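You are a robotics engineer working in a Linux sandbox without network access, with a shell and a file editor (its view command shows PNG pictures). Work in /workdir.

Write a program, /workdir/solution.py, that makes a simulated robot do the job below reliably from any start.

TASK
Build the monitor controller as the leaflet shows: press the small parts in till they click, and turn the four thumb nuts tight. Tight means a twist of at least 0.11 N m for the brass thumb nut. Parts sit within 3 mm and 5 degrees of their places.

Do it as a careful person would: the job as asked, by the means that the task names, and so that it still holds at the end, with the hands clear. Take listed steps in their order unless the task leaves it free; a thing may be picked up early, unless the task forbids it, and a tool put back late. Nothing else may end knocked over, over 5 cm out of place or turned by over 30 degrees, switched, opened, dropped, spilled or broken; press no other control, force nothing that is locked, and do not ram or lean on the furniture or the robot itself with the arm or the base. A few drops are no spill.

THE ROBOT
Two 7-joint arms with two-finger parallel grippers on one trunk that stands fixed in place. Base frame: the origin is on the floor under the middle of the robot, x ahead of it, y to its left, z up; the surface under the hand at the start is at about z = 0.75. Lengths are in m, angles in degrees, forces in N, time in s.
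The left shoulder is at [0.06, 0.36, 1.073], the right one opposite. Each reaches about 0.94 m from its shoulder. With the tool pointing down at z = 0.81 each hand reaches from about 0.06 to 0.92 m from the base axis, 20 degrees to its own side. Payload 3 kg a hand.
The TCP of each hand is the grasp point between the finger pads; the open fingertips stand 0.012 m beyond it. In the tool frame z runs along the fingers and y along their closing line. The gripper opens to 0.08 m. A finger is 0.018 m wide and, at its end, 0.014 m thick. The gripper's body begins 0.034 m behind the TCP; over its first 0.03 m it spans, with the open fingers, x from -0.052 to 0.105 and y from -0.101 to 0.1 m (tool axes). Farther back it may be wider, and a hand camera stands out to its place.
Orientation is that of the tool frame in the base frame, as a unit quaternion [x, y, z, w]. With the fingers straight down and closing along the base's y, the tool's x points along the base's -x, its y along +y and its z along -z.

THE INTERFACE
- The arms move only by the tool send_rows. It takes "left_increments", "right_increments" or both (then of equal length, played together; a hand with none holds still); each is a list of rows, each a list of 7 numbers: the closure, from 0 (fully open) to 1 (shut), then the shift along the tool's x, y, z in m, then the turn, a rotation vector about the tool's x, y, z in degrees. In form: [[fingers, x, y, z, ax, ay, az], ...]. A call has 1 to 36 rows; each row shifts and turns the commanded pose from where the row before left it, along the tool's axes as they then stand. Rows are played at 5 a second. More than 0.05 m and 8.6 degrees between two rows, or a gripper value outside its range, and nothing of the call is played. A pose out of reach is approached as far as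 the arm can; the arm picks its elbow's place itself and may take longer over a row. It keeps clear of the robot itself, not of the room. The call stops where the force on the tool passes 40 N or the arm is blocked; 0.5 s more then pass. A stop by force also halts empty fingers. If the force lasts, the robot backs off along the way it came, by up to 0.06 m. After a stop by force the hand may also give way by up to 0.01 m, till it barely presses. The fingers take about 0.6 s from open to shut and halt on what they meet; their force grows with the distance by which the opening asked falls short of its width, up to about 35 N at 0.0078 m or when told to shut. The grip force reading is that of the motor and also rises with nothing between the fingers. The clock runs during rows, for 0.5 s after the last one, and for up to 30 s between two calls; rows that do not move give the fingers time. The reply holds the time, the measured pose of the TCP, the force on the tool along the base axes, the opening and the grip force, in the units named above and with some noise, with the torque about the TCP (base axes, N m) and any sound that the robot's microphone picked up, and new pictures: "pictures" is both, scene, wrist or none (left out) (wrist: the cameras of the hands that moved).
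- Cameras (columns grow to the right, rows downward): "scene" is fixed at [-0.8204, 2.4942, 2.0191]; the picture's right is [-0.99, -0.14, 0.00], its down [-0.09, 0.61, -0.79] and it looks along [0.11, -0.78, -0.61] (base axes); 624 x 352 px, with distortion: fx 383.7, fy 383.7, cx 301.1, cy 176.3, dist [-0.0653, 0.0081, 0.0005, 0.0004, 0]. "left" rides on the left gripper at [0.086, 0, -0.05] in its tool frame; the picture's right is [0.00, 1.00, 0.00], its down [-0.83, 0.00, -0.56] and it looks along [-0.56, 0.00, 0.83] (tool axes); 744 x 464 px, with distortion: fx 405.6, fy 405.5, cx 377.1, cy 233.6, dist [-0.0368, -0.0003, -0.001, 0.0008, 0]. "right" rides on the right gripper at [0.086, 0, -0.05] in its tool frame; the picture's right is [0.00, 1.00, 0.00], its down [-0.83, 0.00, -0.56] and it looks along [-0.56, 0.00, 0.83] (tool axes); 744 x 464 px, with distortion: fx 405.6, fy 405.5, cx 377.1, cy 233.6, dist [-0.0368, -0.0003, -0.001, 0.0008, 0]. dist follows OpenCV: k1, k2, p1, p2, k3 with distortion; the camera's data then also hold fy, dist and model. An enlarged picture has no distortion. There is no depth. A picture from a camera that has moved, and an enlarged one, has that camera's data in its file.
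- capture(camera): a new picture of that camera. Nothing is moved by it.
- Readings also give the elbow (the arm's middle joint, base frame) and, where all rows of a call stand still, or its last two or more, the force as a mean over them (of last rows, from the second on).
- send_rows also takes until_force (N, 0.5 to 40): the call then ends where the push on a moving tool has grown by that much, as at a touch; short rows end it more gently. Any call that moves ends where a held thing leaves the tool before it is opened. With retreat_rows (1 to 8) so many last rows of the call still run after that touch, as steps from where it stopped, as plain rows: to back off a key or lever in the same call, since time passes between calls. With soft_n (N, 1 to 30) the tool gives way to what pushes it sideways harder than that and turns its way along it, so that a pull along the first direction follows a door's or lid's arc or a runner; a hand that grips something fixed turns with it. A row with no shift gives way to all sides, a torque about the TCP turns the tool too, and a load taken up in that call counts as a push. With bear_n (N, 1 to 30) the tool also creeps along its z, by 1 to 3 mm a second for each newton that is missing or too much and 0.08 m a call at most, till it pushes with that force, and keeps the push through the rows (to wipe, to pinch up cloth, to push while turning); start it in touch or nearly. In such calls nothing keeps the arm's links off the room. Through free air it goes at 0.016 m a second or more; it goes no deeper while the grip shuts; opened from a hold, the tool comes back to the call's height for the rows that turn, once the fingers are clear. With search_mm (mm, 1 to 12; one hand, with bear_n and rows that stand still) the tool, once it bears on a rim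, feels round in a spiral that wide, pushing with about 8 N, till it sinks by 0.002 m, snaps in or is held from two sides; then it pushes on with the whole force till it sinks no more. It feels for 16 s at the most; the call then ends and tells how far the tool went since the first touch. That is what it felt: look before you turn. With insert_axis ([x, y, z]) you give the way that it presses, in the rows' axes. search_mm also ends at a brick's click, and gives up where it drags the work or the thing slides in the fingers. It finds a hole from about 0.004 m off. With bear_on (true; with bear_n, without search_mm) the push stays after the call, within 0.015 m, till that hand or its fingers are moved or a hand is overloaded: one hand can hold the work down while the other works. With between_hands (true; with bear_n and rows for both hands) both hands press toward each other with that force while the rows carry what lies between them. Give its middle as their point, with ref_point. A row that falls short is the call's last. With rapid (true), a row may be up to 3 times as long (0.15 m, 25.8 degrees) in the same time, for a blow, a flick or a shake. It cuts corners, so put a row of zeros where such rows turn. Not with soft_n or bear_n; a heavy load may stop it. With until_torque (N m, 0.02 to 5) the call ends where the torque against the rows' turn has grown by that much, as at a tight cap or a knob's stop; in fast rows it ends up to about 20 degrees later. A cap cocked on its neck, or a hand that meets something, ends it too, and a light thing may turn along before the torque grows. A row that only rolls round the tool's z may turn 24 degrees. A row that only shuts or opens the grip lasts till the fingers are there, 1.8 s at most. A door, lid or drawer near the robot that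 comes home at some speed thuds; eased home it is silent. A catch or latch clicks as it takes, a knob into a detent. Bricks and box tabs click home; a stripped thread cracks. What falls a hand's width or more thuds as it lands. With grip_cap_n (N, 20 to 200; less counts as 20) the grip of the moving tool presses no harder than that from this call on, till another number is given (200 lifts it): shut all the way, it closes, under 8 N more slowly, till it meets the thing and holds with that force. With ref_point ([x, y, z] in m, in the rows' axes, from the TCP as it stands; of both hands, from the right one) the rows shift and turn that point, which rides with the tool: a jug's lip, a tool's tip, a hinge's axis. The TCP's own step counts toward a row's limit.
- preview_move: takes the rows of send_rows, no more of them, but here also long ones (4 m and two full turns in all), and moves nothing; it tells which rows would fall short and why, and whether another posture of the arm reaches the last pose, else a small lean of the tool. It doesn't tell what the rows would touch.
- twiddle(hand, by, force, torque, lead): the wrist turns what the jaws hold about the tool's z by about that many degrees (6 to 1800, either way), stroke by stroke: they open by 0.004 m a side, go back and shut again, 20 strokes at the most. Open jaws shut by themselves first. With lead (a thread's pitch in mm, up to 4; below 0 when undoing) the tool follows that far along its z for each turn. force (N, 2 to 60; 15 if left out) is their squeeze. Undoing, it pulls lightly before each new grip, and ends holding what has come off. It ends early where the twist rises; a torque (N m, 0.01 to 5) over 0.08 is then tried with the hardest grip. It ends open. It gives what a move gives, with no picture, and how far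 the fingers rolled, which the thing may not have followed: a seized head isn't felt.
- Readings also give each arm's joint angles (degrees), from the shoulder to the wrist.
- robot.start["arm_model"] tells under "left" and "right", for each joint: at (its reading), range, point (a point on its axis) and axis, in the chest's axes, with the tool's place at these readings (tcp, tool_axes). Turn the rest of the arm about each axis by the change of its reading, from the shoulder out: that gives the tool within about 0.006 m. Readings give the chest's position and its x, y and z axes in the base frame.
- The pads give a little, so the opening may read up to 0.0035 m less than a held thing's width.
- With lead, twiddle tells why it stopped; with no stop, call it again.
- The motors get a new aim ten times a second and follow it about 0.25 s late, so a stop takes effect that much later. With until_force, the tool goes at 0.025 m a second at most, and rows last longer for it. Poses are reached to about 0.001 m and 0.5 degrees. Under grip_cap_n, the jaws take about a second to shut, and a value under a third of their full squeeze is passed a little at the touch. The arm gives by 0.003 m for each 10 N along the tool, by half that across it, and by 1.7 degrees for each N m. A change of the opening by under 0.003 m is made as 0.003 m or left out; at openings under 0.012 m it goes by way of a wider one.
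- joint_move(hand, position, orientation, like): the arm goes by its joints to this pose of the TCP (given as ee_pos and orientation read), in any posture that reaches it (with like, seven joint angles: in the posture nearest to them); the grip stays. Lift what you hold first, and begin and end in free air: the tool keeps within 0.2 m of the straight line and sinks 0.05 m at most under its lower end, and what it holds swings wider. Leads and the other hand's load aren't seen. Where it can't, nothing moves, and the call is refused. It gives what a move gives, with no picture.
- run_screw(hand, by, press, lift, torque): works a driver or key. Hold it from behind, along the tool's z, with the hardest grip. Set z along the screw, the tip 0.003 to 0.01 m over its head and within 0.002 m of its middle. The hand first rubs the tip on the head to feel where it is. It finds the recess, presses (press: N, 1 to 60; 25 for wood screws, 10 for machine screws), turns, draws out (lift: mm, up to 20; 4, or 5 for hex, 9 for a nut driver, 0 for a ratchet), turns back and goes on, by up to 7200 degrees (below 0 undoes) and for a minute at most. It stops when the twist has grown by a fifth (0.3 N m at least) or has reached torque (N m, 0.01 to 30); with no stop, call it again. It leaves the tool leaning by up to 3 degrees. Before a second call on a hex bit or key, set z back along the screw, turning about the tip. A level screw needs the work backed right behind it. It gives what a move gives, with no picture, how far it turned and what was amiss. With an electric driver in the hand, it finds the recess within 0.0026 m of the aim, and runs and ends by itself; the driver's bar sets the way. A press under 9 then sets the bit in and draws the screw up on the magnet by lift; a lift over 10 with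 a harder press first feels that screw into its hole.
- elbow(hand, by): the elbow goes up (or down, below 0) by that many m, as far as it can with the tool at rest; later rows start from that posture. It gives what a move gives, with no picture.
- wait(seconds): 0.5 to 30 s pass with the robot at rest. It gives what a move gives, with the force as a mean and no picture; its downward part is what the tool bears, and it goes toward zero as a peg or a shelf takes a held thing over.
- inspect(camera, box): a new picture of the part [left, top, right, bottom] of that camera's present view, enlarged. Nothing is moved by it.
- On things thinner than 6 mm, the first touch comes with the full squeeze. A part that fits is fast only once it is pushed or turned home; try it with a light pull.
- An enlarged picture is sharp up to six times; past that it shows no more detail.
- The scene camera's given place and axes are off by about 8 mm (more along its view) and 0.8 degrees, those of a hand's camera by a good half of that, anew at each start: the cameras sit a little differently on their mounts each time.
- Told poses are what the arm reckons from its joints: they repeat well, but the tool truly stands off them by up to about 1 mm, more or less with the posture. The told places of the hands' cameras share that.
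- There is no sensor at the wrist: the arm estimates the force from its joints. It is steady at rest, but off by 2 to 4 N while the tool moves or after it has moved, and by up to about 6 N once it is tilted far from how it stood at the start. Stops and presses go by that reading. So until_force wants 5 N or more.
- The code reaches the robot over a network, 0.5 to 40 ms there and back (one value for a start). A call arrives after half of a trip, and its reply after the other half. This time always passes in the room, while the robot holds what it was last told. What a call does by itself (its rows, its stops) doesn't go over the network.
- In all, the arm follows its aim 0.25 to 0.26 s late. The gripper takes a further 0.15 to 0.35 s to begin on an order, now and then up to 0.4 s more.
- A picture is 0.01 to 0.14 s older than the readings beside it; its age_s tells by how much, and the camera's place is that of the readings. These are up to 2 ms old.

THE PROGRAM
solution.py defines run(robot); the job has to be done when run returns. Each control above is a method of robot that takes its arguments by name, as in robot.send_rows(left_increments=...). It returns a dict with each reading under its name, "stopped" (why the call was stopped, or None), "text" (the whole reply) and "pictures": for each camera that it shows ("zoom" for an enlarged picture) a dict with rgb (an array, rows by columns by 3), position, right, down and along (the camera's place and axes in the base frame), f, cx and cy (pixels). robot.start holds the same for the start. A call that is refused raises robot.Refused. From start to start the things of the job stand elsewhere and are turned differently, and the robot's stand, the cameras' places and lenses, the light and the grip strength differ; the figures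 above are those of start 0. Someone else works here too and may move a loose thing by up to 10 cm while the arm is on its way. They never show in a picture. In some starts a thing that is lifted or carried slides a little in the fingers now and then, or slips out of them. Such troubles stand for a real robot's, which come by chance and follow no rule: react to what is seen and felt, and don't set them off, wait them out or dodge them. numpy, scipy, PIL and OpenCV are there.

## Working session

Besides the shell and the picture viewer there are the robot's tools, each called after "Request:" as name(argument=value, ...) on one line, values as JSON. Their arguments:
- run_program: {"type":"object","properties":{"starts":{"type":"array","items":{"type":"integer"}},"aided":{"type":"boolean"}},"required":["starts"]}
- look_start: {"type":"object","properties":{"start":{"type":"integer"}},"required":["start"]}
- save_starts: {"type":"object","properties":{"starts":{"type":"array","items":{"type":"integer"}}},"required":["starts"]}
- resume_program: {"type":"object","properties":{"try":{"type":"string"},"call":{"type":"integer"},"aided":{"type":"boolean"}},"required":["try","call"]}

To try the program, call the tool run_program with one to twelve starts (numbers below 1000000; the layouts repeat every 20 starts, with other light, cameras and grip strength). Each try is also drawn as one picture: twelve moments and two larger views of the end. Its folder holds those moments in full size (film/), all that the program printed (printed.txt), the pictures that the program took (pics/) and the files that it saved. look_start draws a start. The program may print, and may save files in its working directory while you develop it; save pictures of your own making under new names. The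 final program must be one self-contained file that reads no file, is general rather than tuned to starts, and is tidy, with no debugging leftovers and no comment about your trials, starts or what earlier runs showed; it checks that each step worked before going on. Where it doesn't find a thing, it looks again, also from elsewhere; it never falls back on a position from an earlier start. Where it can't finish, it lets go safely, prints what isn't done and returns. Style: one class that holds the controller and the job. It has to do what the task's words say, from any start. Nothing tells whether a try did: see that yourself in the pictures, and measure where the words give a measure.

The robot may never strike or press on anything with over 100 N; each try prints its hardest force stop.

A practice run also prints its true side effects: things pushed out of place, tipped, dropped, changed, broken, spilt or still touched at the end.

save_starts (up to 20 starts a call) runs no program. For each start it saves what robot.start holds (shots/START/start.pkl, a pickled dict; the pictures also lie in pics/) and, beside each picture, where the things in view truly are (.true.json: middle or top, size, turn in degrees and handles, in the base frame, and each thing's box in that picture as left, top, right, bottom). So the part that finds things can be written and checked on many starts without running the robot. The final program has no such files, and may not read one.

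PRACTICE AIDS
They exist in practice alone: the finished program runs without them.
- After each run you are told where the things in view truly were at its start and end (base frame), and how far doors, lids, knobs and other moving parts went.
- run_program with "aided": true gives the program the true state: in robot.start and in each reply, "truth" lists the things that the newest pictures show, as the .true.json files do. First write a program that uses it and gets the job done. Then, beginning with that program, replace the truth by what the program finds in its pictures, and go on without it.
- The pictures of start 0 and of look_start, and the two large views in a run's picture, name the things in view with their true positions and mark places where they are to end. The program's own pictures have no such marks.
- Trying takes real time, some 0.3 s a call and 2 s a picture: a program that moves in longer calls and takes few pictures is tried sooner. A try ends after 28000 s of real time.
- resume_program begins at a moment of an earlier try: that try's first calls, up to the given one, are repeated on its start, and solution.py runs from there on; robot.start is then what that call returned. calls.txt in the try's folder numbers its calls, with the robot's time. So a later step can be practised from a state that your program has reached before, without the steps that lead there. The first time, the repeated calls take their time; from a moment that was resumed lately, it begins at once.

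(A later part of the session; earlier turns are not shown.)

```bash
cd /workdir && cat src/10_shapes.py src/20_vision.py
```

```text
# Shapes: each thing is a few convex solids, each of one paint.

MAT_COLOUR = np.array([62, 92, 125])
COLOURS = [  # paint, then its hue, saturation and value in a picture that is balanced on the mat
    ("mat", (188, 216.5), (0.22, 2), (14, 999)),
    ("green", (85, 155), (0.14, 2), (20, 999)),
    ("brass", (30, 50), (0.45, 2), (14, 999)),
    ("brass", (45, 78), (0.3, 2), (14, 999)),
    ("red", (-32, 11), (0.48, 2), (20, 999)),
    ("blue", (216.5, 245), (0.33, 2), (14, 999)),
    ("orange", (12, 30), (0.55, 2), (45, 999)),
    ("yellow", (36, 55), (0.5, 2), (25, 999)),
    ("black", (-99, 999), (-1, 2), (-99, 47)),
    ("black", (-99, 999), (-1, 0.22), (-99, 72)),
    ("white", (-99, 70), (-1, 0.42), (66, 999)),
    ("white", (-99, 999), (-1, 0.15), (66, 999)),
    ("pink", (-18, 14), (0.17, 0.5), (55, 999)),
]
PAINTS = [*dict.fromkeys(colour[0] for colour in COLOURS), "light", "dark"]


def solid(paint, foot, top, rounded=False, smooth=False):
    """The convex solid between two polygons that run anticlockwise.

    The upright edges of a rounded solid, and all edges of a smooth one, show only in its outline.
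    """
    foot, top = np.asarray(foot, float), np.asarray(top, float)
    after = np.roll(np.arange(len(foot)), -1)
    sides = unit(np.cross(foot[after] - foot, top - foot))
    up = unit(np.cross(foot[1] - foot[0], foot[2] - foot[1]))
    edges, faces = [], []
    for i, j in enumerate(after):
        edges += [(foot[i], foot[j], sides[i], -up, smooth), (top[i], top[j], sides[i], up, smooth),
                  (foot[j], top[j], sides[i], sides[j], smooth or rounded)]
        faces += [(foot[i], foot[j], top[j]), (foot[i], top[j], top[i]),
                  (top[i], top[j], top.mean(0)), (foot[j], foot[i], foot.mean(0))]
    normals = np.vstack([sides, up, -up])
    offsets = (normals * np.vstack([foot, top[0], foot[0]])).sum(1)
    return Record(paint=PAINTS.index(paint), corners=np.vstack([foot, top]), edges=edges,
                  faces=np.array(faces), planes=np.c_[normals, offsets])


def block(paint, size, z, at=(0, 0), top_size=None, top_at=None, smooth=False):
    square = np.array([[-0.5, -0.5], [0.5, -0.5], [0.5, 0.5], [-0.5, 0.5]])
    return solid(paint, np.c_[square * size + at, [z[0]] * 4],
                 np.c_[square * (top_size or size) + (top_at or at), [z[1]] * 4], smooth=smooth)


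def rod(paint, diameter, z, at=(0, 0), sides=24):
    angles = np.arange(sides) * 2 * np.pi / sides
    ring = np.c_[np.cos(angles), np.sin(angles)] * diameter / 2 + at
    return solid(paint, np.c_[ring, [z[0]] * sides], np.c_[ring, [z[1]] * sides], rounded=sides > 6)


def shape(pitch, *solids, sheer=0.05):
    """Joins solids, with samples about a pitch apart along their edges and twice that on their faces.

    The solids hide only what lies deeper than sheer behind them.
    """
    corners = np.vstack([one.corners for one in solids])
    form = Record(planes=np.vstack([one.planes for one in solids]), sheer=sheer, paint=solids[0].paint,
                  firsts=np.cumsum([0] + [len(one.planes) for one in solids[:-1]]), corners=corners,
                  middle=(corners.min(0) + corners.max(0)) / 2, size=np.ptp(corners, axis=0))
    rows = []
    for one in solids:
        for start, end, left, right, smooth in one.edges:
            count = int(norm(end - start) / pitch + 0.5) or int(norm(end - start) > 0.4)
            rows += [[*(start + (end - start) * (k + 0.5) / count), *unit(end - start), *left, *right, smooth,
                      one.paint] for k in range(count)]
    rows = np.array(rows)
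    form.edge = Record(point=rows[:, :3], along=rows[:, 3:6], left=rows[:, 6:9], right=rows[:, 9:12],
                       smooth=rows[:, 12] > 0, paint=rows[:, 13].astype(int))
    form.frame = np.vstack([corners, form.edge.point])
    faces = np.vstack([one.faces for one in solids])
    paints = np.concatenate([[one.paint] * len(one.faces) for one in solids])
    spans = np.cross(faces[:, 1] - faces[:, 0], faces[:, 2] - faces[:, 0])
    tally = np.cumsum(norm(spans)) / 2
    chosen = np.searchsorted(tally, np.arange(pitch ** 2, tally[-1], 2 * pitch ** 2))
    points = (faces[chosen] * np.random.default_rng(0).dirichlet(np.ones(3), len(chosen))[..., None]).sum(1)
    outer = distance(form, np.eye(4), points + unit(spans[chosen]) * 0.02) > 0
    form.skin = Record(point=points[outer], normal=unit(spans[chosen])[outer], paint=paints[chosen][outer])
    return form


def hides(form, pose, eye, points):
    """Whether a shape lies between the eye and each of the points."""
    back = inverse(pose)
    planes = form.planes.astype(np.float32)
    start = np.float32(apply(back, points)) @ planes[:, :3].T - planes[:, 3] + form.sheer
    slope = np.float32(apply(back, eye)) @ planes[:, :3].T - planes[:, 3] + form.sheer - start
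    crossing = -start / np.where(slope == 0, 1e-9, slope)
    enter = np.maximum.reduceat(np.where(slope < 0, crossing, 0), form.firsts, axis=1)
    leave = np.minimum.reduceat(np.where(slope >= 0, crossing, 1), form.firsts, axis=1)
    return (enter < leave).any(1)


def distance(form, pose, points):
    """About how far each point lies outside a shape; below 0 it lies inside."""
    beyond = apply(inverse(pose), points) @ form.planes[:, :3].T - form.planes[:, 3]
    return np.maximum.reduceat(beyond, form.firsts, axis=1).min(1)


def gap(form, pose, other, other_pose):
    """About how much room there is between two shapes, up to 8."""
    least = 8
    for (a, a_pose), (b, b_pose) in permutations([(form, pose), (other, other_pose)]):
        points = apply(inverse(a_pose) @ b_pose, b.frame)
        points = points[(abs(points - a.middle) < a.size / 2 + 8).all(1)]
        least = distance(a, np.eye(4), points).min(initial=least) if len(points) else least
    return least


# Vision: a view is a picture with the pose of its camera and the hand that hides some of it.

def paint_maps(rgb):
    """How well each pixel matches each paint, from 0 to 1; light and dark have no bounds."""
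    hue, saturation, value = cv2.split(cv2.cvtColor(rgb, cv2.COLOR_RGB2HSV))
    channels = (((hue + 60) % 360 - 60, 4), (saturation, 0.1), (value, 14))
    maps = np.zeros((len(PAINTS),) + hue.shape, np.float32)
    for paint, *ranges in COLOURS:
        match = 1
        for (channel, blur), (low, high) in zip(channels, ranges):
            match = match * np.clip(np.minimum(channel - low, high - channel) / blur + 0.5, 0, 1)
        maps[PAINTS.index(paint)] = np.maximum(maps[PAINTS.index(paint)], match)
    maps[-1] = np.log(110 / (value + 12)) / 0.2 + 0.5
    maps[-2] = 5 - maps[-1]
    return maps.transpose(1, 2, 0)


def make_view(picture, tool, mount, gain, hand_form):
    """Its levels hold the colours, the paint shares and, last, where the hand isn't in the way."""
    rgb = cv2.GaussianBlur(picture["rgb"].astype(np.float32), (0, 0), 0.7) * np.float32(gain)
    centre = np.array([picture["cx"], picture["cy"]])
    pixels = np.dstack(np.meshgrid(np.arange(4, rgb.shape[1], 8), np.arange(4, rgb.shape[0], 8)))
    rays = np.dstack([(pixels - centre) / picture["f"], np.ones(pixels.shape[:2])])
    hidden = hides(hand_form, np.eye(4), mount[:3, 3], apply(mount, 300 * rays.reshape(-1, 3)))
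    free = cv2.resize(cv2.erode(np.float32(~hidden).reshape(pixels.shape[:2]), None), rgb.shape[1::-1])
    free[:8] = free[-8:] = free[:, :8] = free[:, -8:] = 0
    levels = [np.dstack([rgb, paint_maps(rgb), free])]
    while len(levels) < 5:
        levels.append(cv2.pyrDown(levels[-1]))
    return Record(rgb=rgb, levels=levels, focal=picture["f"], centre=centre, tool=tool, eye=tool @ mount,
                  hand=(hand_form, tool), screens=[])


def project(view, points):
    local = apply(inverse(view.eye), points)
    return local[..., :2] / np.maximum(local[..., 2:], 1) * view.focal + view.centre


def sample(view, pixels, level=0):
    """The colours and paint shares at some pixels (rows by columns by 2)."""
    return cv2.remap(view.levels[level], np.float32(pixels / 2 ** level), None, cv2.INTER_LINEAR,
                     borderMode=cv2.BORDER_REPLICATE)


def in_sight(view, form, pose, points):
    """The indices of those points of a shape that the picture shows."""
    pixels = project(view, points)
    shown = np.flatnonzero(((pixels > 2) & (pixels < np.array(view.rgb.shape[1::-1]) - 3)).all(1))
    for screen in [(form, pose), view.hand, *view.screens]:
        shown = shown[~hides(*screen, view.eye[:3, 3], points[shown])]
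    return shown


def trace(view, form, pose, reach):
    """Looks for each visible edge of a shape within reach of where the pose puts it.

    Gives, per sample, its place, the direction across it, the offset of the edge found and its strength.
    """
    edge = form.edge
    rays = apply(inverse(pose), view.eye[:3, 3]) - edge.point
    left, right = (rays * edge.left).sum(1) > 0, (rays * edge.right).sum(1) > 0
    used = np.flatnonzero((left != right) | (left & ~edge.smooth))
    used = used[in_sight(view, form, pose, apply(pose, edge.point[used]))]
    if len(used) < 3:
        return np.zeros((0, 9))
    points = apply(pose, edge.point[used])
    across = unit(np.cross(rays[used], edge.along[used]))
    across *= np.sign((across * (edge.left + edge.right)[used]).sum(1, keepdims=True) + 1e-9)
    across = across @ pose[:3, :3].T
    flat = across @ view.eye[:3, :2]
    pixel_size = apply(inverse(view.eye), points)[:, 2] / view.focal * norm(flat)
    stride = max(reach / np.median(pixel_size) / 8, 0.8)
    steps = np.arange(-10, 11)
    line = sample(view, project(view, points)[:, None] + unit(flat)[:, None] * (steps * stride)[:, None],
                  int(np.clip(np.log2(stride) + 0.3, 0, 4)))
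    rows = np.arange(len(used))
    colour, paint = line[..., :3], line[rows, :, 3 + edge.paint[used]]
    change = colour[:, 2:] - colour[:, :-2]
    change = norm(2 * change - change.mean(2, keepdims=True))
    strength = change[:, 1:-1] / ((colour[:, 4:] + colour[:, :-4]).mean(2) / 2 + 25)
    strength = strength ** 2 / (strength ** 2 + 0.2 ** 2)
    strength *= np.where((left != right)[used, None], 0.3 + 0.7 * np.clip(paint[:, :-4] - paint[:, 4:], 0, 1), 0.7)
    strength *= (change[:, 1:-1] >= change[:, :-2]) & (change[:, 1:-1] >= change[:, 2:])
    best = np.argmax(strength * np.exp(-(steps[2:-2] * stride * pixel_size[:, None] / reach) ** 2), axis=1)
    before, at, after = (change[rows, best + k] for k in range(3))
    offset = steps[best + 2] + np.clip((after - before) / (2 * (2 * at - before - after) + 1e-6), -1, 1)
    return np.c_[points, across, offset * stride * pixel_size, strength[rows, best], pixel_size, used]


def trusts(found, reach):
    """The weight of each traced sample; a whole picture counts as a dozen or so measurements."""
    offset, strength, pixel_size = found[:, 6:9].T
    noise = 0.08 + 0.5 * pixel_size
    return strength / (1 + (offset / np.maximum(reach / 3, noise / 2)) ** 2) / noise ** 2 * 16 / (len(found) + 20)


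def fit(views, form, pose, spread, reach=3.0, axes=np.eye(4), finest=0.3):
    """Moves a shape onto the edges in the views.

    spread is how far the first pose may be off: three shifts and three turns along the given axes.
    """
    stiffness = np.diag(1 / np.r_[spread[:3], np.radians(spread[3:])] ** 2)
    frame = np.kron(np.eye(2), axes[:3, :3])
    stiffness, moved = frame @ stiffness @ frame.T, np.zeros(6)
    pixel_size = min(norm(apply(pose, form.middle) - view.eye[:3, 3]) / view.focal for view in views)
    finest = max(finest, 2 * pixel_size)
    for scale in [*np.geomspace(max(reach, finest), finest, 2 + int(3 * np.log2(max(reach / finest, 1)))), finest]:
        middle = apply(pose, form.middle)
        matrix, pull = stiffness.copy(), -stiffness @ moved
        for view in views:
            found = trace(view, form, pose, scale)
            levers = np.c_[found[:, 3:6], np.cross(found[:, :3] - middle, found[:, 3:6])]
            weighted = levers.T * trusts(found, scale) / (1 + scale / 0.6) ** 2 * 2.25
            matrix += weighted @ levers
            pull += weighted @ found[:, 6]
        step = np.linalg.solve(matrix, pull)
        moved += step
        pose = shift(*(middle + step[:3])) @ turn(*np.degrees(step[3:])) @ shift(*-middle) @ pose
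    return pose
```

```bash
cd /workdir && cat src/25_search.py src/30_hand.py
```

```text
def agreement(views, form, pose):
    """How well a shape explains the views, from 0 to 1: by its outline, its inner edges and its paints."""
    sums = np.zeros((2, 3))
    for view in views:
        eye = view.eye[:3, 3]
        size = norm(apply(pose, form.middle) - eye) / view.focal
        found = trace(view, form, pose, max(0.4, 2 * size))
        met = found[:, 7] / (1 + (found[:, 6] / (0.3 + size / 2)) ** 2)
        inner = hides(form, pose, eye, 2 * (found[:, :3] + 2 * found[:, 3:6]) - eye)
        points = apply(pose, form.skin.point)
        used = np.flatnonzero((unit(eye - points) * (form.skin.normal @ pose[:3, :3].T)).sum(1) > 0.25)
        used = used[in_sight(view, form, pose, points[used])]
        paints = sample(view, project(view, points)[:, None])[used, 0, 3 + form.skin.paint[used]]
        sums += np.transpose([(share.sum(), len(share)) for share in (met[~inner], met[inner], np.clip(paints, 0, 1))])
    return sums[0] / (sums[1] + 4)


def rating(views, name, pose):
    """The agreement as one number, a little higher for the side that is usually up."""
    ups = (pose @ np.array(TWINS[name]))[:, 2, :3] @ USUAL_UP.get(name, UP)
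    return agreement(views, FORMS[name], pose) @ [0.55, 0.2, 0.25] + 0.03 * (ups.max() > 0.9)


def glance(views, form, poses, reach):
    """A quick, rough score for many poses of a shape."""
    edge, skin = form.edge, form.skin
    on_edge = np.random.default_rng(0).permutation(len(edge.point))[:260]
    on_skin = np.random.default_rng(0).permutation(len(skin.point))[:120]
    out = unit(edge.left + edge.right)[on_edge] * reach
    points = np.vstack([edge.point[on_edge] - out, edge.point[on_edge] + out, skin.point[on_skin]])
    channels = 3 + np.r_[edge.paint[on_edge], edge.paint[on_edge], skin.paint[on_skin]]
    normals = np.vstack([edge.left[on_edge], edge.right[on_edge], skin.normal[on_skin]])
    offsets = (normals * np.vstack([edge.point[on_edge], edge.point[on_edge], skin.point[on_skin]])).sum(1)
    sums = np.zeros((4, len(poses)))
    for view in views:
        local = np.float32(inverse(view.eye) @ poses)
        level = int(np.clip(np.log2(reach * view.focal / np.median(norm(local[:, :3, 3]))) - 0.3, 0, 4))
        image = view.levels[level]
        x, y, z = (local[:, :3, :3] @ np.float32(points.T) + local[:, :3, 3:]).transpose(1, 0, 2)
        column, row = (np.clip((across / np.maximum(z, 1) * view.focal + middle) / 2 ** level + 0.5, 0, count - 1)
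                       .astype(int) for across, middle, count in zip((x, y), view.centre, image.shape[1::-1]))
        inside, outside, paint = np.split(image[row, column, channels], [len(out), 2 * len(out)], axis=1)
        facing = -(local[:, :3, :3] * local[:, :3, 3:]).sum(1) @ normals.T > offsets
        left, right, front = np.split(facing, [len(out), 2 * len(out)], axis=1)
        free = np.split(image[row, column, -1], [len(out), 2 * len(out)], axis=1)
        rim, front = (left != right) * free[0] * free[1], front * free[2]
        sums += [(rim * np.clip(inside - outside, -1, 1)).sum(1), rim.sum(1),
                 (front * np.clip(paint, 0, 1)).sum(1), front.sum(1)]
    return sums[0] / (sums[1] + 10) + 0.4 * sums[2] / (sums[3] + 10)


def mismatch(name, poses, pose):
    """About how far the surface of a part at each of some poses lies from where it is at one pose."""
    form, twins = FORMS[name], pose @ np.array(TWINS[name])
    traces = np.einsum("nij,tij->nt", poses[:, :3, :3], twins[:, :3, :3]).max(1)
    offsets = (poses - pose)[:, :3] @ np.r_[form.middle, 1]
    return norm(offsets) + np.sqrt(np.maximum(3 - traces, 0)) * norm(form.size) / 3


def distinct(name, poses, apart, count):
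    """The first of these poses that lie so far apart."""
    chosen = []
    while len(poses) and len(chosen) < count:
        chosen.append(poses[0])
        poses = poses[mismatch(name, poses, poses[0]) > apart]
    return np.array(chosen)


@cache
def attitudes(name, level):
    """Ways that a part may lie, on one of its sides or anyhow. Large parts lie about level."""
    large = name in LARGE
    ups = [UP] if large else [up for up in product((0, 1, -1), repeat=3) if 0 < norm(up) <= (1 if level else 2)]
    ways = [turn(z=yaw) @ (turn(x=180) if tuple(up) == (0, 0, -1) else swing(up, UP))
            for up in ups for yaw in range(0, 360, 6 if large else 15)]
    return distinct(name, np.array(ways) @ shift(*-FORMS[name].middle), 1, len(ways))


def climb(views, form, poses, start, freedom):
    """Improves rough poses by trial, within the freedom of three shifts and three turns; the best come first."""
    rng = np.random.default_rng(0)
    for spread in np.geomspace(start, 0.6, 6):
        steps = rng.normal(size=(len(poses), 12, 6)) * spread * 0.6 * freedom
        steps[:, 0] = 0
        turns = Rotation.from_rotvec(steps[..., 3:].reshape(-1, 3) * 2 / norm(form.size)).as_matrix()
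        trials = np.tile(poses[:, None], (1, 12, 1, 1))
        trials[..., :3, :3] = turns.reshape(-1, 12, 3, 3) @ trials[..., :3, :3]
        trials[..., :3, 3] += steps[..., :3] + (poses[:, None, :3, :3] - trials[..., :3, :3]) @ form.middle
        scores = glance(views, form, trials.reshape(-1, 4, 4), max(spread, 1.2)).reshape(-1, 12)
        poses = trials[np.arange(len(poses)), scores.argmax(1)][np.argsort(-scores.max(1))]
    return poses


def grounded(form, poses, ground):
    """The same poses, raised or lowered till they touch a level."""
    poses = np.array(poses)
    poses[..., 2, 3] = ground - (poses[..., 2, :3] @ form.corners.T).min(-1)
    return poses


def search(views, name, point, doubt, ground):
    """The best rating and pose of a part whose upper side is within doubt of a point."""
    form, rough = FORMS[name], HEAT_SINK_HULL if name == "heat sink" else FORMS[name]
    start, found = max(doubt / 4, 2), []
    for level in (True, False):
        ways = attitudes(name, level)
        poses = np.tile(ways, (max(int(12 * doubt * (1 if level else 3)) // len(ways), 1) + 1, 1, 1))
        upward = np.maximum(poses[:, 2, :3] @ rough.skin.normal.T, 0) * (rough.skin.paint == rough.paint) + 1e-6
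        anchors = upward @ rough.skin.point / upward.sum(1, keepdims=True)
        strays = np.random.default_rng(0).uniform(-1, 1, (len(poses), 3)) * [doubt, doubt, min(doubt, 6)]
        strays[:len(ways)] = 0
        poses[:, :3, 3] = point + strays - np.einsum("nij,nj->ni", poses[:, :3, :3], anchors)
        poses = grounded(form, poses, ground) if level else poses
        poses = distinct(name, poses[np.argsort(-glance(views, rough, poses, 1.3 * start))], start, 24)
        poses = distinct(name, climb(views, rough, poses, start, [1, 1, 0, 0, 0, 1] if level else 1), 3, 5)
        spread = [6, 6, 0.2, 0.7, 0.7, 20] if level else [6, 6, 6, 20, 20, 20]
        if rough is not form:
            hull = fit(views, rough, poses[0], spread, 2) @ shift(*form.middle)
            poses = distinct(name, hull @ CUBE_WAYS @ shift(*-form.middle), 3, 12)
            poses = grounded(form, poses, ground) if level else poses
        for pose in poses:
            pose = fit(views, form, fit(views, rough, pose, spread, 2), spread, 0.9)
            found.append((rating(views, name, pose) + 0.03 * level, pose))
    return best_of(found)


def best_of(found):
    return max(found, key=lambda one: one[0])


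def polish(views, name, pose, spread, axes=np.eye(4), restarts=10):
    """Fits a part from a pose and from some around it; gives the best rating and pose."""
    form, rng = FORMS[name], np.random.default_rng(0)
    middle = placed(axes, apply(pose, form.middle))
    found = []
    for restart in range(restarts + 1):
        stray = rng.normal(size=6) * spread * (restart > 0)
        start = middle @ shift(*stray[:3]) @ turn(*stray[3:]) @ inverse(middle) @ pose
        fitted = fit(views, form, start, spread, 1 if restart else max(spread[:3]) + 0.5, axes)
        found.append((rating(views, name, fitted) - 0.04 * (restart > 0), fitted))
    return best_of(found)


def best_views(views, point, count=4):
    """The nearest of the views that show a point."""
    shown = [view for view in views if sample(view, project(view, [[point]]), 3)[0, 0, -1] > 0.8]
    return sorted(shown, key=lambda view: norm(view.eye[:3, 3] - point) / view.focal)[:count]


def sweep(views, grid, height):
    """The mean of the views on a level grid of points, with how many of them see each point."""
    points = np.dstack([grid, np.full(grid.shape[:2], height)])
    total = 0
    for view in views:
        shown = sample(view, project(view, points), 1)
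        total = total + np.dstack([shown[..., :-1] * shown[..., -1:], shown[..., -1]])
    return total[..., 3:-1] / np.maximum(total[..., -1:], 1e-3), total[..., -1]


def sightings(views, names, low, high, cell=2.0):
    """For each kind of part, the points within a box where its paint stands out, the clearest first."""
    grid = np.dstack(np.meshgrid(*(np.arange(a, b, cell) for a, b in zip(low[:2], high[:2]))))
    heights = np.arange(low[2], high[2], 3.5)
    maps = {name: [] for name in names}
    for height in heights:
        paints, seen = sweep(views, grid, height)
        trust = np.clip(seen / 2, 0, 1)
        paints = np.dstack([np.clip(paints, 0, 1), paints[..., -1]])

        def blur(paint, width):
            return (cv2.GaussianBlur(paints[..., paint] * trust, (0, 0), width / cell)
                    / (cv2.GaussianBlur(trust, (0, 0), width / cell) + 1e-3))

        for name in names:
            paint, width = FORMS[name].paint, np.sqrt(np.prod(np.sort(FORMS[name].size)[1:])) / 4
            contrast = blur(paint, width) - blur(paint, 2.5 * width)
            if name == "spacer":
                contrast = np.maximum(contrast, 0.5 * (blur(-1, 1) - blur(-1, 3)) * blur(paint, 4) ** 2)
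            maps[name].append(contrast * trust)
    found = {}
    for name, stack in maps.items():
        stack = np.array(stack)
        best = stack.max(0)
        rows, columns = np.nonzero((best >= cv2.dilate(best, np.ones((7, 7)))) & (best > 0.08))
        order = np.argsort(-best[rows, columns])
        found[name] = np.c_[grid[rows, columns], heights[stack.argmax(0)[rows, columns]], best[rows, columns]][order]
    return found


def find_mat(views):
    """The pose of the mat, or None if no blue patch has its size."""
    grid = np.dstack(np.meshgrid(np.arange(150, 1150, 5), np.arange(-750, 750, 5)))
    paints, seen = sweep(views, grid, MAT)
    blue = np.uint8((paints[..., PAINTS.index("mat")] > 0.5) & (seen > 0.5))
    count, labels, sizes, _ = cv2.connectedComponentsWithStats(cv2.morphologyEx(blue, cv2.MORPH_OPEN, None))
    if count < 2:
        return None
    middle, size, angle = cv2.minAreaRect(np.float32(grid[labels == 1 + sizes[1:, -1].argmax()]))
    if abs(np.sort(size) - MAT_FORM.size[:2]).max() > 35:
        return None
    pose = shift(*middle, MAT) @ turn(z=wrap(angle + 90 * (size[0] > size[1]), 180))
    return fit(views, MAT_FORM, pose, [20, 20, 0.1, 0.02, 0.02, 3], reach=25)


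def calibrate(views, mount, mat):
    """Where a camera truly sits on its hand, from the edges of the open fingers and of the mat."""
    stiffness = np.diag(1 / np.r_[5, 5, 5, np.radians([0.6, 0.6, 0.6]), 30, 30, 1, np.radians([0.05, 0.05, 3])] ** 2)
    moved = np.zeros(12)
    for reach in (12, 10, 8, 6, 4, 3, 2, 1.5, 1, 0.7, 0.5, 0.5):
        matrix, pull = stiffness.copy(), -stiffness @ moved
        for view in views:
            for form, pose, span in ((FINGER_EDGES, view.tool, reach), (MAT_FORM, mat, 2 * reach + 1)):
                hand = view.hand if form is MAT_FORM else (form, pose)
                found = trace(Record(**{**vars(view), "eye": view.tool @ mount, "hand": hand}), form, pose, span)
                points, across = apply(inverse(view.tool), found[:, :3]), found[:, 3:6] @ view.tool[:3, :3]
                of_mat = np.c_[found[:, 3:6], np.cross(found[:, :3] - mat[:3, 3], found[:, 3:6])] * (form is MAT_FORM)
                levers = np.c_[-across, -np.cross(points - mount[:3, 3], across), of_mat]
                weighted = levers.T * trusts(found, span) / (1 + reach / 0.6) ** 2
                matrix += weighted @ levers
                pull += weighted @ found[:, 6]
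        step = np.linalg.solve(matrix, pull)
        moved += step
        mount = placed(turn(*np.degrees(step[3:6])) @ mount, mount[:3, 3] + step[:3])
        mat = placed(turn(*np.degrees(step[9:])) @ mat, mat[:3, 3] + step[6:9])
    return mount, mat


# The hand: its shape, its reach and the ways in which it can hold each part.

def finger_solids(opening):
    return [piece for sign in (1, -1) for piece in (
        block("black", (18, 14), (-6, TIP), (0, sign * (opening / 2 + 7))),
        block("white", (22, 10), (-34, -6), (0, sign * (opening / 2 + 26)), (21, 8.5), (0, sign * (opening / 2 + 11.3))))]


@cache
def finger_form(opening):
    return shape(8, *finger_solids(opening))


@cache
def hand_form(opening):
    return shape(5, *finger_solids(opening), block("white", (44, 204), (-100, -34)),
                 block("black", (26, 36), (-88, -52), (-39, 0)), block("black", (84, 28), (-88, -55), (64, 0)),
                 rod("white", 116, (-240, -100), sides=8))


def finger_edges(sign):
    """The two edges of a fully open finger that its camera sees best."""
    x, y = np.array([1, 0, 0]), np.array([0, sign, 0])
    pad = block("black", (2, 2), (0, 2), (0, sign * 45))
    pad.edges = [(8.75 * x + 49.45 * y - 5 * UP, 8.75 * x + 49.15 * y + 7 * UP, x, unit(y - x), False),
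                 (7.4 * x + 42.55 * y + 11 * UP, 7.4 * x + 47.55 * y + 11 * UP, x, UP, False)]
    return pad


FINGER_EDGES = shape(0.5, finger_edges(1), finger_edges(-1), sheer=5)
PAD_POINTS = np.array([(sign * x, 0, z) for sign in (1, -1) for x in range(3, 9) for z in (*range(-5, 2), *range(6, 12))])


def shoulder(sign):
    return np.array([60, 360 * sign, 1073])


def roll(sign, tools):
    """About how far the last joint is from the middle of its range, and that middle as a heading."""
    out = tools[..., :3, 3] - shoulder(sign)
    middle = np.degrees(np.arctan2(out[..., 1], out[..., 0])) - 45 * sign
    yaw = np.degrees(np.arctan2(-tools[..., 1, 0] - tools[..., 0, 1], tools[..., 1, 1] - tools[..., 0, 0]))
    return wrap(yaw - middle), middle


def posture(sign, tools):
    """With the elbow up: the wrist's distance from the shoulder, and its bend along and across the arm."""
    out, along = tools[..., :3, 3] - shoulder(sign), tools[..., :3, 2]
    wrist = out - 207 * along - 88 * unit(out - along * (out * along).sum(-1, keepdims=True))
    reach, level = norm(wrist), unit(wrist * [1, 1, 0])
    forearm = np.arcsin(wrist[..., 2] / reach) - np.arccos(np.minimum((reach + 47600 / reach) / 785.6, 1))
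    bend = 78 + np.degrees(forearm - np.arctan2((along * level).sum(-1), -along[..., 2]))
    return reach, bend, np.degrees(np.arcsin((along * np.cross(UP, level)).sum(-1)))


def strain(sign, tools):
    """How awkward poses are for an arm; infinite where it may not reach them.

    A straight wrist can't lean sideways: the elbow would swing out instead.
    """
    along, rolled = tools[..., :3, 2], roll(sign, tools)[0]
    reach, bend, across = posture(sign, tools)
    rolled = np.maximum(abs(rolled), abs(rolled + 65 * np.arctan2(across, np.maximum(bend, 0) + 10)))
    straight = np.minimum(abs(across), 36) - bend
    lean = np.degrees(np.arccos(np.clip(-along[..., 2], -1, 1)))
    apart = norm(tools[..., :2, 3] - 150 * along[..., :2] - parking(-sign)[:2, 3])
    cost = ((lean / 40) ** 2 + (rolled / 150) ** 2 + (rolled / 140) ** 8 + np.maximum(reach - 620, 0) ** 2 / 4000
            + np.maximum(straight + 5, 0) ** 2 / 150 + np.maximum(330 - apart, 0) / 60)
    return np.where((reach < 702) & (reach > 230) & (rolled < 158) & (straight < 15) & (bend < 140) & (lean < 95)
                    & (apart > 250), cost, np.inf)


def splayed(sign, tool, elbow):
    """Whether an elbow has drifted outward and can be raised again without straightening the wrist."""
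    _, bend, across = posture(sign, tool)
    outward = unit(np.cross(UP, tool[:3, 3] - 207 * tool[:3, 2] - shoulder(sign))) * sign
    return (elbow - shoulder(sign)) @ outward > 35 and (abs(across) < 4 or bend > 20)


def crowding(room):
    """The cost of passing something with so little room."""
    return 0.35 * max(3 - room, 0) ** 2 if room > 0.3 else np.inf


def parking(sign):
    return shift(560, 400 * sign, 1000) @ DOWN


def path(sign, start, end, stride):
    """Poses along a straight line, turning the way that keeps the last joint within its range."""
    ends = [np.r_[pose[:3, 3], rotation_vector(swing(-UP, pose[:3, 2]))[:2], sum(roll(sign, pose))]
            for pose in (start, end)]
    change = ends[1] - ends[0]
    count = int(max(norm(change[:3]) / stride, norm(change[3:]) / 7)) + 1
    return [shift(*at[:3]) @ turn(*at[3:5]) @ turn(z=at[5]) @ DOWN for at in np.linspace(*ends, count + 1)[1:]]


def hold(tips, yaws=(0,), offsets=(0,), leans=(0,), low=None, squeeze=200):
    """From above: heights of the fingertips, closing directions, offsets and leans. For handing the
    part over: the height up to which the fingers may cover it."""
    return Record(tips=tips, yaws=yaws, offsets=offsets, leans=leans, low=low, squeeze=squeeze)


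HOLDS = {
    "base": hold([30], offsets=(-63, 63), squeeze=20),
    "board": hold([-4.5, -3.5, -2.6], (0, 180), (0, -8, 8, -18, 18, -30, 30), squeeze=20),
    "heat sink": hold([7.5, 11.5], (0, 90), leans=(0, -12, 12), low=6),
    "red module": hold([14.5], (0, 180), low=13),
    "blue module": hold([14.5], (0, 180), low=13),
    "fuse": hold([11.8], offsets=(0, -5.5, 5.5), low=10.3),
    "jumper": hold([17.5], low=14.5),
    "spacer": hold([16, 20], leans=(0, -15, 15, -30, 30), low=14, squeeze=25),
    "cover": hold([-2.5, -0.2], offsets=(0, -8, 8), squeeze=20),
    "nut": hold([5.6], low=4.2, squeeze=20),
}


def make_grasp(name, pose, askew=0, cost=0):
    """A tool pose in the frame of a part, centred on what lies between the fingers.

    The hand comes askew by an angle, and the part lines up with it as the fingers shut.
    """
    form = HEAT_SINK_HULL if name == "heat sink" else FORMS[name]
    points = apply(inverse(pose), np.vstack([form.frame, form.skin.point]))
    held = points[(abs(points[:, 0]) < 9) & (points[:, 2] < TIP), 1]
    low, high = (held.min(), held.max()) if len(held) else (0, 0)
    touch = min((distance(form, inverse(pose), PAD_POINTS + [0, y, 0]) < 0).sum() for y in (low + 1, high - 1))
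    pose = pose @ shift(y=(low + high) / 2)
    return Record(pose=pose, approach=pose @ shift(z=TIP - 4) @ turn(x=askew) @ shift(z=4 - TIP), width=high - low,
                  opening=round(max(high - low + 6 + abs(askew) / 6, 13)), touch=touch,
                  cost=cost + 40 / (touch + 4) + abs(askew) / 12)


@cache
def top_grasps(name):
    way = HOLDS[name]
    return [make_grasp(name, shift(z=tips) @ turn(z=yaw) @ DOWN @ turn(y=lean) @ shift(offset, 0, -TIP),
                       cost=abs(lean) / 8 + abs(offset) / 30)
            for tips, yaw, offset, lean in product(way.tips, way.yaws, way.offsets, way.leans)]


@cache
def low_grasps(name):
    """Grasps from the side or from below that leave the top of a part free."""
    low = HOLDS[name].low
    if low is None:
        return []
    yaws = [0] if name in ROUND else range(0, 360, 90)
    poses = [shift(z=low - 9) @ turn(z=yaw) @ DOWN @ turn(y=-90) @ shift(z=depth - TIP)
             for yaw, depth in product(yaws, (3.5, 2, 0.5))]
    grasps = [make_grasp(name, pose) for pose in poses + [turn(z=yaw) @ shift(z=low - TIP) for yaw in (0, 90)]]
    return [grasp for grasp in grasps if grasp.touch > 3]


@cache
def any_grasps(name):
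    """All grasps that are good enough to move a part to a better place."""
    if HOLDS[name].low is None:
        return top_grasps(name)
    ways = (DOWN, turn(x=90) @ DOWN, turn(z=90) @ DOWN)[:2 if name in ROUND else 3]
    poses = [shift(*FORMS[name].middle) @ way @ turn(y=lean) @ turn(z=flip) @ shift(offset, 0, depth - TIP)
             for way, lean, flip, offset, depth in product(
                 ways, range(0, 360, 15), (0, 180), (0, -5.5, 5.5, -10, 10, -13, 13), (3.5, 2, 0.5, -1.5, -4))]
    poses = [pose for pose in poses if make_grasp(name, pose).touch > 7]
    return [make_grasp(name, pose, askew) for pose in poses for askew in (0, -12, 12)]
```

```bash
cd /workdir && sed -n 1,345p src/40_builder.py
```

```text
class Builder:
    """Drives the two arms, keeps track of where everything is, and builds the controller."""

    def __init__(self, robot):
        self.robot = robot
        self.hands = [Record(side=side, sign=sign, load=None, closure=0.0, lens=robot.start["pictures"][side])
                      for side, sign in (("left", 1), ("right", -1))]
        self.read(robot.start)
        for hand, other in zip(self.hands, self.hands[::-1]):
            eye = shift(*1000 * np.array(hand.lens["position"]))
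            axes = np.transpose([hand.lens[axis] for axis in ("right", "down", "along")])
            eye[:3, :3] = Rotation.from_matrix(axes).as_matrix()
            hand.other, hand.aim, hand.mount = other, hand.tool, inverse(hand.tool) @ eye
        self.base = Record(name="base", form=FORMS["base"], pose=None, seat=np.eye(4))
        self.built, self.loose, self.fixtures = [self.base], [], []
        self.mat = self.leaflet = None
        self.last_goal = self.hands[0], self.hands[0].aim
        self.phantoms, self.setbacks, self.surveys, self.clicked = [], [], 0, False

    # Motion

    def read(self, reply):
        for hand in self.hands:
            hand.tool = shift(*1000 * np.array(reply[hand.side + "_ee_pos"]))
            hand.tool[:3, :3] = Rotation.from_quat(reply[hand.side + "_orientation"]).as_matrix()
            hand.width = 1000 * reply[hand.side + "_width"]
            hand.elbow = 1000 * np.array(reply[hand.side + "_elbow"])
            if hand.load:
                hand.load.pose = hand.tool @ hand.hold
        if any(sound in str(reply.get("heard")) for sound in ("snap", "click")):
            self.clicked = True
        return reply

    def send(self, hand, poses, **options):
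        """Plays poses as rows and keeps track of the commanded pose. Tells whether a touch ended them."""
        steps = [inverse(before) @ after for before, after in zip([hand.aim, *poses], poses)]
        rows = [[hand.closure, *(step[:3, 3] / 1000).tolist(), *rotation_vector(step).tolist()] for step in steps]
        stopped = self.read(self.robot.send_rows(**{hand.side + "_increments": rows}, **options))["stopped"]
        if not stopped:
            hand.aim = poses[-1]
        elif "on the row's line" in stopped:
            start, along = hand.aim[:3, 3], unit(poses[-1][:3, 3] - hand.aim[:3, 3])
            hand.aim = placed(poses[-1], start + along * ((hand.tool[:3, 3] - start) @ along))
        else:
            hand.aim = hand.tool
        if stopped and not ("until_force" in options and "force" in stopped):
            raise RuntimeError(stopped)
        return bool(stopped)

    def move(self, hand, goal, stride=32, high=False):
        """Moves through free air; if high, then above all parts and with the elbow kept in."""
        poses = path(hand.sign, hand.aim, goal, stride)
        poses = [self.lifted(hand, pose) for pose in poses] if high else poses
        for chunk in np.array_split(poses, len(poses) // (6 if high else 30) + 1):
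            self.send(hand, [*chunk, chunk[-1]])
            if high and splayed(hand.sign, hand.tool, hand.elbow):
                self.read(self.robot.elbow(hand=hand.side, by=0.3))
        for _ in range(2):
            error = inverse(hand.tool) @ hand.aim
            if norm(error[:3, 3]) < 2 and norm(rotation_vector(error)) < 1.2:
                return
            hand.aim = hand.tool
            self.send(hand, path(hand.sign, hand.aim, poses[-1], 10)[:35] + poses[-1:])
        hand.aim = hand.tool
        raise RuntimeError(f"the {hand.side} hand doesn't get to where it should")

    def feel(self, hand, goal, force=8, stride=4):
        """Moves the measured pose to a goal, or till it touches. Tells whether it did touch."""
        goal = goal @ inverse(hand.tool) @ hand.aim
        poses = path(hand.sign, hand.aim, goal, max(stride, norm(goal[:3, 3] - hand.aim[:3, 3]) / 30))
        return self.send(hand, poses + poses[-1:], until_force=force)

    def push(self, hand, force, sway=0):
        """Pushes down from a touch, swaying at first. The arm gives outward under load, so it aims a little inward."""
        way = 0.2 * unit((shoulder(hand.sign) - hand.tool[:3, 3]) * [1, 1, 0]) - UP
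        depths = np.r_[np.linspace(1, 9, 16 if sway else 5), np.arange(10.5, 26, 1.5)]
        radii, angles = sway * np.clip(2 - abs(depths - 6) / 2.5, 0, 1), np.arange(len(depths))
        self.send(hand, [shift(*depth * way) @ hand.aim @ shift(radius * np.cos(angle), 0.6 * radius * np.sin(angle))
                         for depth, radius, angle in zip(depths, radii, angles)], until_force=force)

    def lifted(self, hand, pose):
        """A pose moved, where need be, up above the studs and away from the leaflet."""
        points = apply(pose, hand_form(round(hand.width)).corners)
        if hand.load:
            points = np.vstack([points, apply(pose @ hand.hold, hand.load.form.corners)])
        rise = max(MAT + 75 - points[:, 2].min(), 0)
        if self.leaflet is None:
            return shift(z=rise) @ pose
        facing = self.leaflet[:3, 0]
        depth = ((points + rise * UP - self.leaflet[:3, 3]) @ facing).max() + 15
        return shift(-max(depth, 0) / facing[0], 0, rise) @ pose

    def travel(self, hand, goal, opening=None, alone=True):
        """Goes up, across and down; the other hand gets out of the way first."""
        if alone:
            self.park(hand.other)
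        if norm((self.lifted(hand, hand.aim) - hand.aim)[:3, 3]) > 2:
            self.move(hand, self.lifted(hand, hand.aim), 20)
        self.last_goal = hand, goal
        self.move(hand, goal, high=True)
        if opening and abs(hand.width - opening) > 1:
            self.open(hand, opening)
        if norm((hand.aim - goal)[:3, 3]) > 0.1:
            self.move(hand, goal, 12)

    def park(self, hand):
        if norm((hand.aim - parking(hand.sign))[:3, 3]) > 10:
            self.travel(hand, parking(hand.sign), alone=False)

    def open(self, hand, opening, **options):
        hand.closure = float(np.clip(1 - opening / 80, 0, 1))
        self.send(hand, [hand.aim] * 2, **options)

    def shut(self, hand, name, grasp):
        self.open(hand, 0, grip_cap_n=HOLDS[name].squeeze)
        if not -3.6 < hand.width - grasp.width < 1.5:
            raise RuntimeError(f"the fingers shut to {hand.width:.1f} mm on the {name}")

    def release(self, hand, opening):
        self.loose.append(hand.load)
        hand.load = None
        self.open(hand, opening)

    # Looking

    def picture(self, hand, point=None, radius=0):
        """A view through a hand's camera, enlarged round a point if one is given."""
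        size = np.array(hand.lens["rgb"].shape[1::-1])
        middle = half = size / 2
        if point is not None:
            x, y, z = apply(inverse(hand.tool @ hand.mount), point) * [hand.lens["f"], hand.lens["f"], 1]
            half = half * np.clip(hand.lens["f"] * radius / z / half[1], 0.17, 1)
            middle = np.clip([x / z + hand.lens["cx"], y / z + hand.lens["cy"]], half, size - half)
        box = np.r_[middle - half, middle + half].round().astype(int).tolist()
        picture = self.robot.inspect(camera=hand.side, box=box)["pictures"]["zoom"]
        if self.mat is None:
            colours = picture["rgb"][::4, ::4].reshape(-1, 3).astype(float)
            bluish = np.vstack([colours[colours[:, 2] > 1.5 * colours[:, 0] + 5], MAT_COLOUR])
            hand.gain = MAT_COLOUR / np.maximum(np.median(bluish, axis=0), 10)
        view = make_view(picture, hand.tool, hand.mount, hand.gain, finger_form(round(hand.width)))
        view.carried = [(hand.load.form, hand.load.pose)] if hand.load else []
        return view

    def close_up(self, hand, thing):
        return self.picture(hand, apply(thing.pose, thing.form.middle), norm(thing.form.size) / 2 + 10)

    def obstacles(self, but=None):
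        return self.fixtures + [(thing.form, thing.pose) for thing in self.built + self.loose if thing is not but]

    def screen(self, views, thing):
        """Notes in each view what hides some of a thing."""
        points = apply(thing.pose, thing.form.frame[::3])
        for view in views:
            others = self.obstacles(thing) + [other for other in view.carried if other[0] is not thing.form]
            view.screens = [other for other in others if hides(*other, view.eye[:3, 3], points).any()]
        return views

    def ground(self, point):
        return MAT if (abs(apply(inverse(self.mat), point)[:2]) < MAT_FORM.size[:2] / 2).all() else TABLE

    def overlook(self, hand, x, y, z):
        """A wide view from a camera position."""
        tool = turn(y=12) @ DOWN
        self.travel(hand, placed(tool, [x, y, z] - (tool @ hand.mount)[:3, 3]), opening=80)
        return self.picture(hand)

    def orient(self):
        """Finds the mat, then learns from it where the cameras sit."""
        views = []
        for x, y in ((335, 200), (480, 330), (400, 60)):
            views += [self.overlook(hand, x, hand.sign * y, MAT + 410) for hand in self.hands]
            self.mat = find_mat(views)
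            if self.mat is not None:
                break
        else:
            raise RuntimeError("the mat isn't to be seen")
        self.leaflet = self.mat @ LEAFLET_ON_MAT
        views = self.survey()
        for hand, own in zip(self.hands, (views[:4], views[4:])):
            hand.mount, self.mat = calibrate(own, hand.mount, self.mat)
            for view in own:
                view.eye = view.tool @ hand.mount
        self.mat = shift(*self.mat[:2, 3], MAT) @ turn(z=heading(self.mat[:3, 0]))
        self.leaflet = fit(views, LEAFLET_FORM, self.mat @ LEAFLET_ON_MAT, [5, 15, 0.3, 0.1, 0.5, 2], reach=16)
        self.fixtures = [(MAT_FORM, shift(z=-1.5) @ self.mat), (LEAFLET_FORM, self.leaflet),
                         *[(form, self.mat) for form in MAT_FITTINGS]]
        self.take_stock(views)

    def survey(self):
        """Four wide views by each hand, from other places each time."""
        stray = np.random.default_rng(self.surveys).uniform(-1, 1, 3) * [40, 50, 20] * (self.surveys > 0)
        self.surveys += 1
        spots = {1: [(-210, 330, 330), (-60, 330, 300), (-60, 110, 300), (-210, 110, 330)],
                 -1: [(-210, -230, 330), (-60, -230, 300), (-60, -20, 300), (-210, -20, 330)]}
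        return [self.overlook(hand, *(self.mat[:3, 3] + spot + stray)) for hand in self.hands for spot in spots[hand.sign]]

    def take_stock(self, views):
        """Finds the work and all loose parts in the views of a survey."""
        host = self.host("board")
        wanted = [stage.name for stage in STAGES[len(self.built) - 1:]]
        margin = np.array([50, 40, 0]) * min(self.surveys - 1, 3)
        seen = sightings(views, {host.name, *wanted}, self.mat[:3, 3] + [-195, -420, -1] - margin,
                         self.mat[:3, 3] + [186, 450, 37 + 20 * (len(self.built) > 1)] + margin * [0, 1, 0])
        found = self.candidates(views, host.name, seen[host.name], [host] * (host.pose is not None), host.seat[2, 3])
        score, pose = best_of(found + [(0, None)])
        if score < 0.3:
            raise RuntimeError(f"the {host.name} isn't to be seen")
        self.place_work(pose @ inverse(host.seat))
        known, self.loose = self.loose, []
        for names in (set(wanted) & set(LARGE), set(wanted) - set(LARGE)):
            found = [(score, name, pose) for name in sorted(names) for score, pose in self.candidates(
                views, name, seen[name], [thing for thing in known if thing.name == name], 8 * (name == "cover"))]
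            for score, name, pose in sorted(found, key=lambda one: -one[0]):
                points = apply(pose, FORMS[name].skin.point)
                inside = np.any([distance(*other, points) < -1 for other in self.obstacles()], axis=0)
                twice = any(norm(apply(thing.pose, thing.form.middle) - points.mean(0)) < 8 for thing in self.loose)
                missing = wanted.count(name) > sum(thing.name == name for thing in self.loose)
                if score > 0.3 and missing and inside.mean() < 0.1 and not twice:
                    self.loose.append(Record(name=name, form=FORMS[name], pose=pose))

    def candidates(self, views, name, seen, known, height):
        """Ratings and poses for a kind of part, where it was known to be and where its paint was seen."""
        found = []
        for thing in known:
            near = best_views(views, apply(thing.pose, thing.form.middle))
            found += [polish(near, name, thing.pose, [1, 1, 1, 2, 2, 2], restarts=0)] if near else []
        for point in seen[:{"spacer": 30, "nut": 8, "cover": 5}.get(name, 3) + self.surveys - 1, :3]:
            point = np.r_[point[:2], MAT + height + 7] if name in LARGE else point
            near = best_views(views, point)
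            found += [search(near, name, point, 45 if name in LARGE else 4, self.ground(point) + height)] if near else []
        return [(score - 0.15 * sum(name == other and norm((pose - there)[:3, 3]) < 25 for other, there in self.phantoms),
                 pose) for score, pose in found]

    def host(self, name):
        """The built part of this name, or else the base."""
        return next((thing for thing in self.built if thing.name == name), self.base)

    def place_work(self, base_pose):
        for thing in self.built:
            thing.pose = base_pose @ thing.seat

    def views_of(self, thing):
        """Two close-ups of a thing from different sides."""
        middle, points = apply(thing.pose, thing.form.middle), apply(thing.pose, thing.form.skin.point[::8])
        blockers, options = [other for other in self.obstacles(thing) if other[0] is not FORMS["cover"]], []
        for hand, yaw, lean in product(self.hands, range(-180, 180, 30), (-15, 0, 12)):
            tool = turn(z=yaw) @ turn(y=lean) @ DOWN
            eye = tool @ hand.mount
            tool = self.lifted(hand, placed(tool, middle - eye[:3, 2] * (240 if thing.name in LARGE else 190) - eye[:3, 3]))
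            eye = apply(tool, hand.mount[:3, 3])
            cost = strain(hand.sign, tool) + self.setback(hand, tool) + between(middle - eye, (tool @ hand.mount)[:3, 2]) / 10
            if cost < 9:
                cost += 4 * np.any([hides(*other, eye, points) for other in blockers], axis=0).mean()
                options.append(Record(cost=cost + abs(yaw) / 120, hand=hand, tool=tool, ray=middle - eye))
        pairs = [pair for pair in combinations(options, 2)
                 if pair[0].hand is pair[1].hand and between(pair[0].ray, pair[1].ray) > 27]
        if not pairs:
            raise RuntimeError(f"the {thing.name} is out of reach")
        views = []
        for option in min(pairs, key=lambda pair: pair[0].cost + pair[1].cost):
            self.travel(option.hand, option.tool, opening=80)
            views.append(self.close_up(option.hand, thing))
        return self.screen(views, thing)

    def study(self, thing):
        """Measures the pose of a loose part from close by. Tells which hand looked."""
        name, views = thing.name, self.views_of(thing)
        middle = apply(thing.pose, thing.form.middle)
        ground, top = self.ground(middle), apply(thing.pose, thing.form.corners)[:, 2].max()
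        found = [polish(views, name, thing.pose, [3, 3, 2, 5, 5, 8], restarts=0)]
        if name not in LARGE:
            found.append(search(views, name, np.r_[middle[:2], top - 2], 4, ground))
        score, pose = polish(views, name, best_of(found)[1], [0.8, 0.8, 0.8, *[90 / norm(thing.form.size)] * 3])
        if score < 0.36:
            self.phantoms.append((name, thing.pose))
            raise RuntimeError(f"the {name} isn't where it was seen")
        if name in ROUND:
            pose = pose @ turn(z=heading(pose[2, :2]) - 90)
        lowest = min(apply(pose, thing.form.frame), key=lambda point: point[2])
        afloat = lowest[2] - ground
        thing.pose = shift(z=-afloat) @ pose if afloat < 1.8 and self.ground(lowest) == ground else pose
        return self.last_goal[0]

    def sight_work(self, views, name, reach=4, rise=0.05):
        """Brings the pose of the work up to date by its base or its board."""
        host = self.host(name)
        spread = [reach, reach, rise, rise / 2, rise / 2, reach]
        score, pose = polish(self.screen(views, host), host.name, host.pose, spread, restarts=0)
        if score < 0.45:
            score, pose = polish(views, host.name, host.pose, np.multiply(spread, [3, 3, 1, 1, 1, 2]))
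        if score < 0.3:
            raise RuntimeError(f"the {host.name} has moved")
        self.place_work(pose @ inverse(host.seat))

    def sight_load(self, hand, sink=0.5):
        """Measures how a part sits in the fingers, where it may have sunk by so much. Gives the view."""
        load = hand.load
        if hand.width < hand.held_width - 2.5:
            raise RuntimeError(f"the {load.name} has slipped from the fingers")
        views = self.screen([self.close_up(hand, load)], load)
        spread = [1, 0.3, sink, 0.5, 0.7, 0.5] if load.name in LARGE else [0.7, 0.3, sink, 0.7, 2, 0.7]
        score, pose = polish(views, load.name, load.pose, spread, hand.tool, restarts=4)
        if score < max(0.35, hand.fit - 0.1):
            wider = polish(views, load.name, load.pose, [3, 0.5, 6 * sink, 1, 8, 1], hand.tool, restarts=24)
            score, pose = best_of([(score, pose), (wider[0] - 0.03, wider[1])])
        load.pose, hand.hold, hand.fit = pose, inverse(hand.tool) @ pose, score
        if score < 0.25:
            raise RuntimeError(f"the {load.name} doesn't sit well in the fingers")
        return views[0]

    # Planning

    def setback(self, hand, tool):
        """A cost for poses near those at which something went wrong."""
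        return sum(1.5 for failed, there in self.setbacks if failed is hand and norm((tool - there)[:3, 3]) < 60
                   and norm((tool - there)[:3, :3].ravel()) < 0.5)

    def room(self, tool, grasp, obstacles):
        """The least room that the hand has on its way into a grasp."""
        least = 8
        for opening, back in ((grasp.opening, 0), (round(grasp.width), 0), (grasp.opening, 12), (grasp.opening, 28)):
            form, pose = hand_form(opening), tool @ shift(z=-back)
            least = min(least, apply(pose, form.corners)[:, 2].min() - TABLE + 1.5)
            for other in obstacles:
                if least > 0.3 and norm(apply(other[1], other[0].middle) - tool[:3, 3]) < norm(other[0].size) / 2 + 150:
                    least = min(least, gap(form, pose, *other))
        return least

    def easiest(self, options, obstacles, onward=None):
        """The best of some (hand, grasp, tool poses) by strain, room and the cost of going on from it."""
        ranked = [(cost + grasp.cost, hand, grasp, tool) for hand, grasp, tools in options
                  for cost, tool in zip(strain(hand.sign, tools), tools) if cost < np.inf]
        best, onward_costs = Record(cost=np.inf), {}
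        for cost, hand, grasp, tool in sorted(ranked, key=lambda one: one[0]):
            key = hand.side, id(grasp)
            if cost + onward_costs.get(key, 0) < best.cost:
                cost += crowding(self.room(tool, grasp, obstacles)) + self.setback(hand, tool)
                if onward and cost < best.cost and key not in onward_costs:
                    onward_costs[key] = onward(hand, grasp).cost
                if cost + onward_costs.get(key, 0) < best.cost:
                    best = Record(cost=cost + onward_costs.get(key, 0), hand=hand, grasp=grasp, tool=tool)
        return best

    def plan_put(self, hand, grasp, stage):
        twins = np.array(TWINS["base" if stage.name == "board" else stage.name])
```

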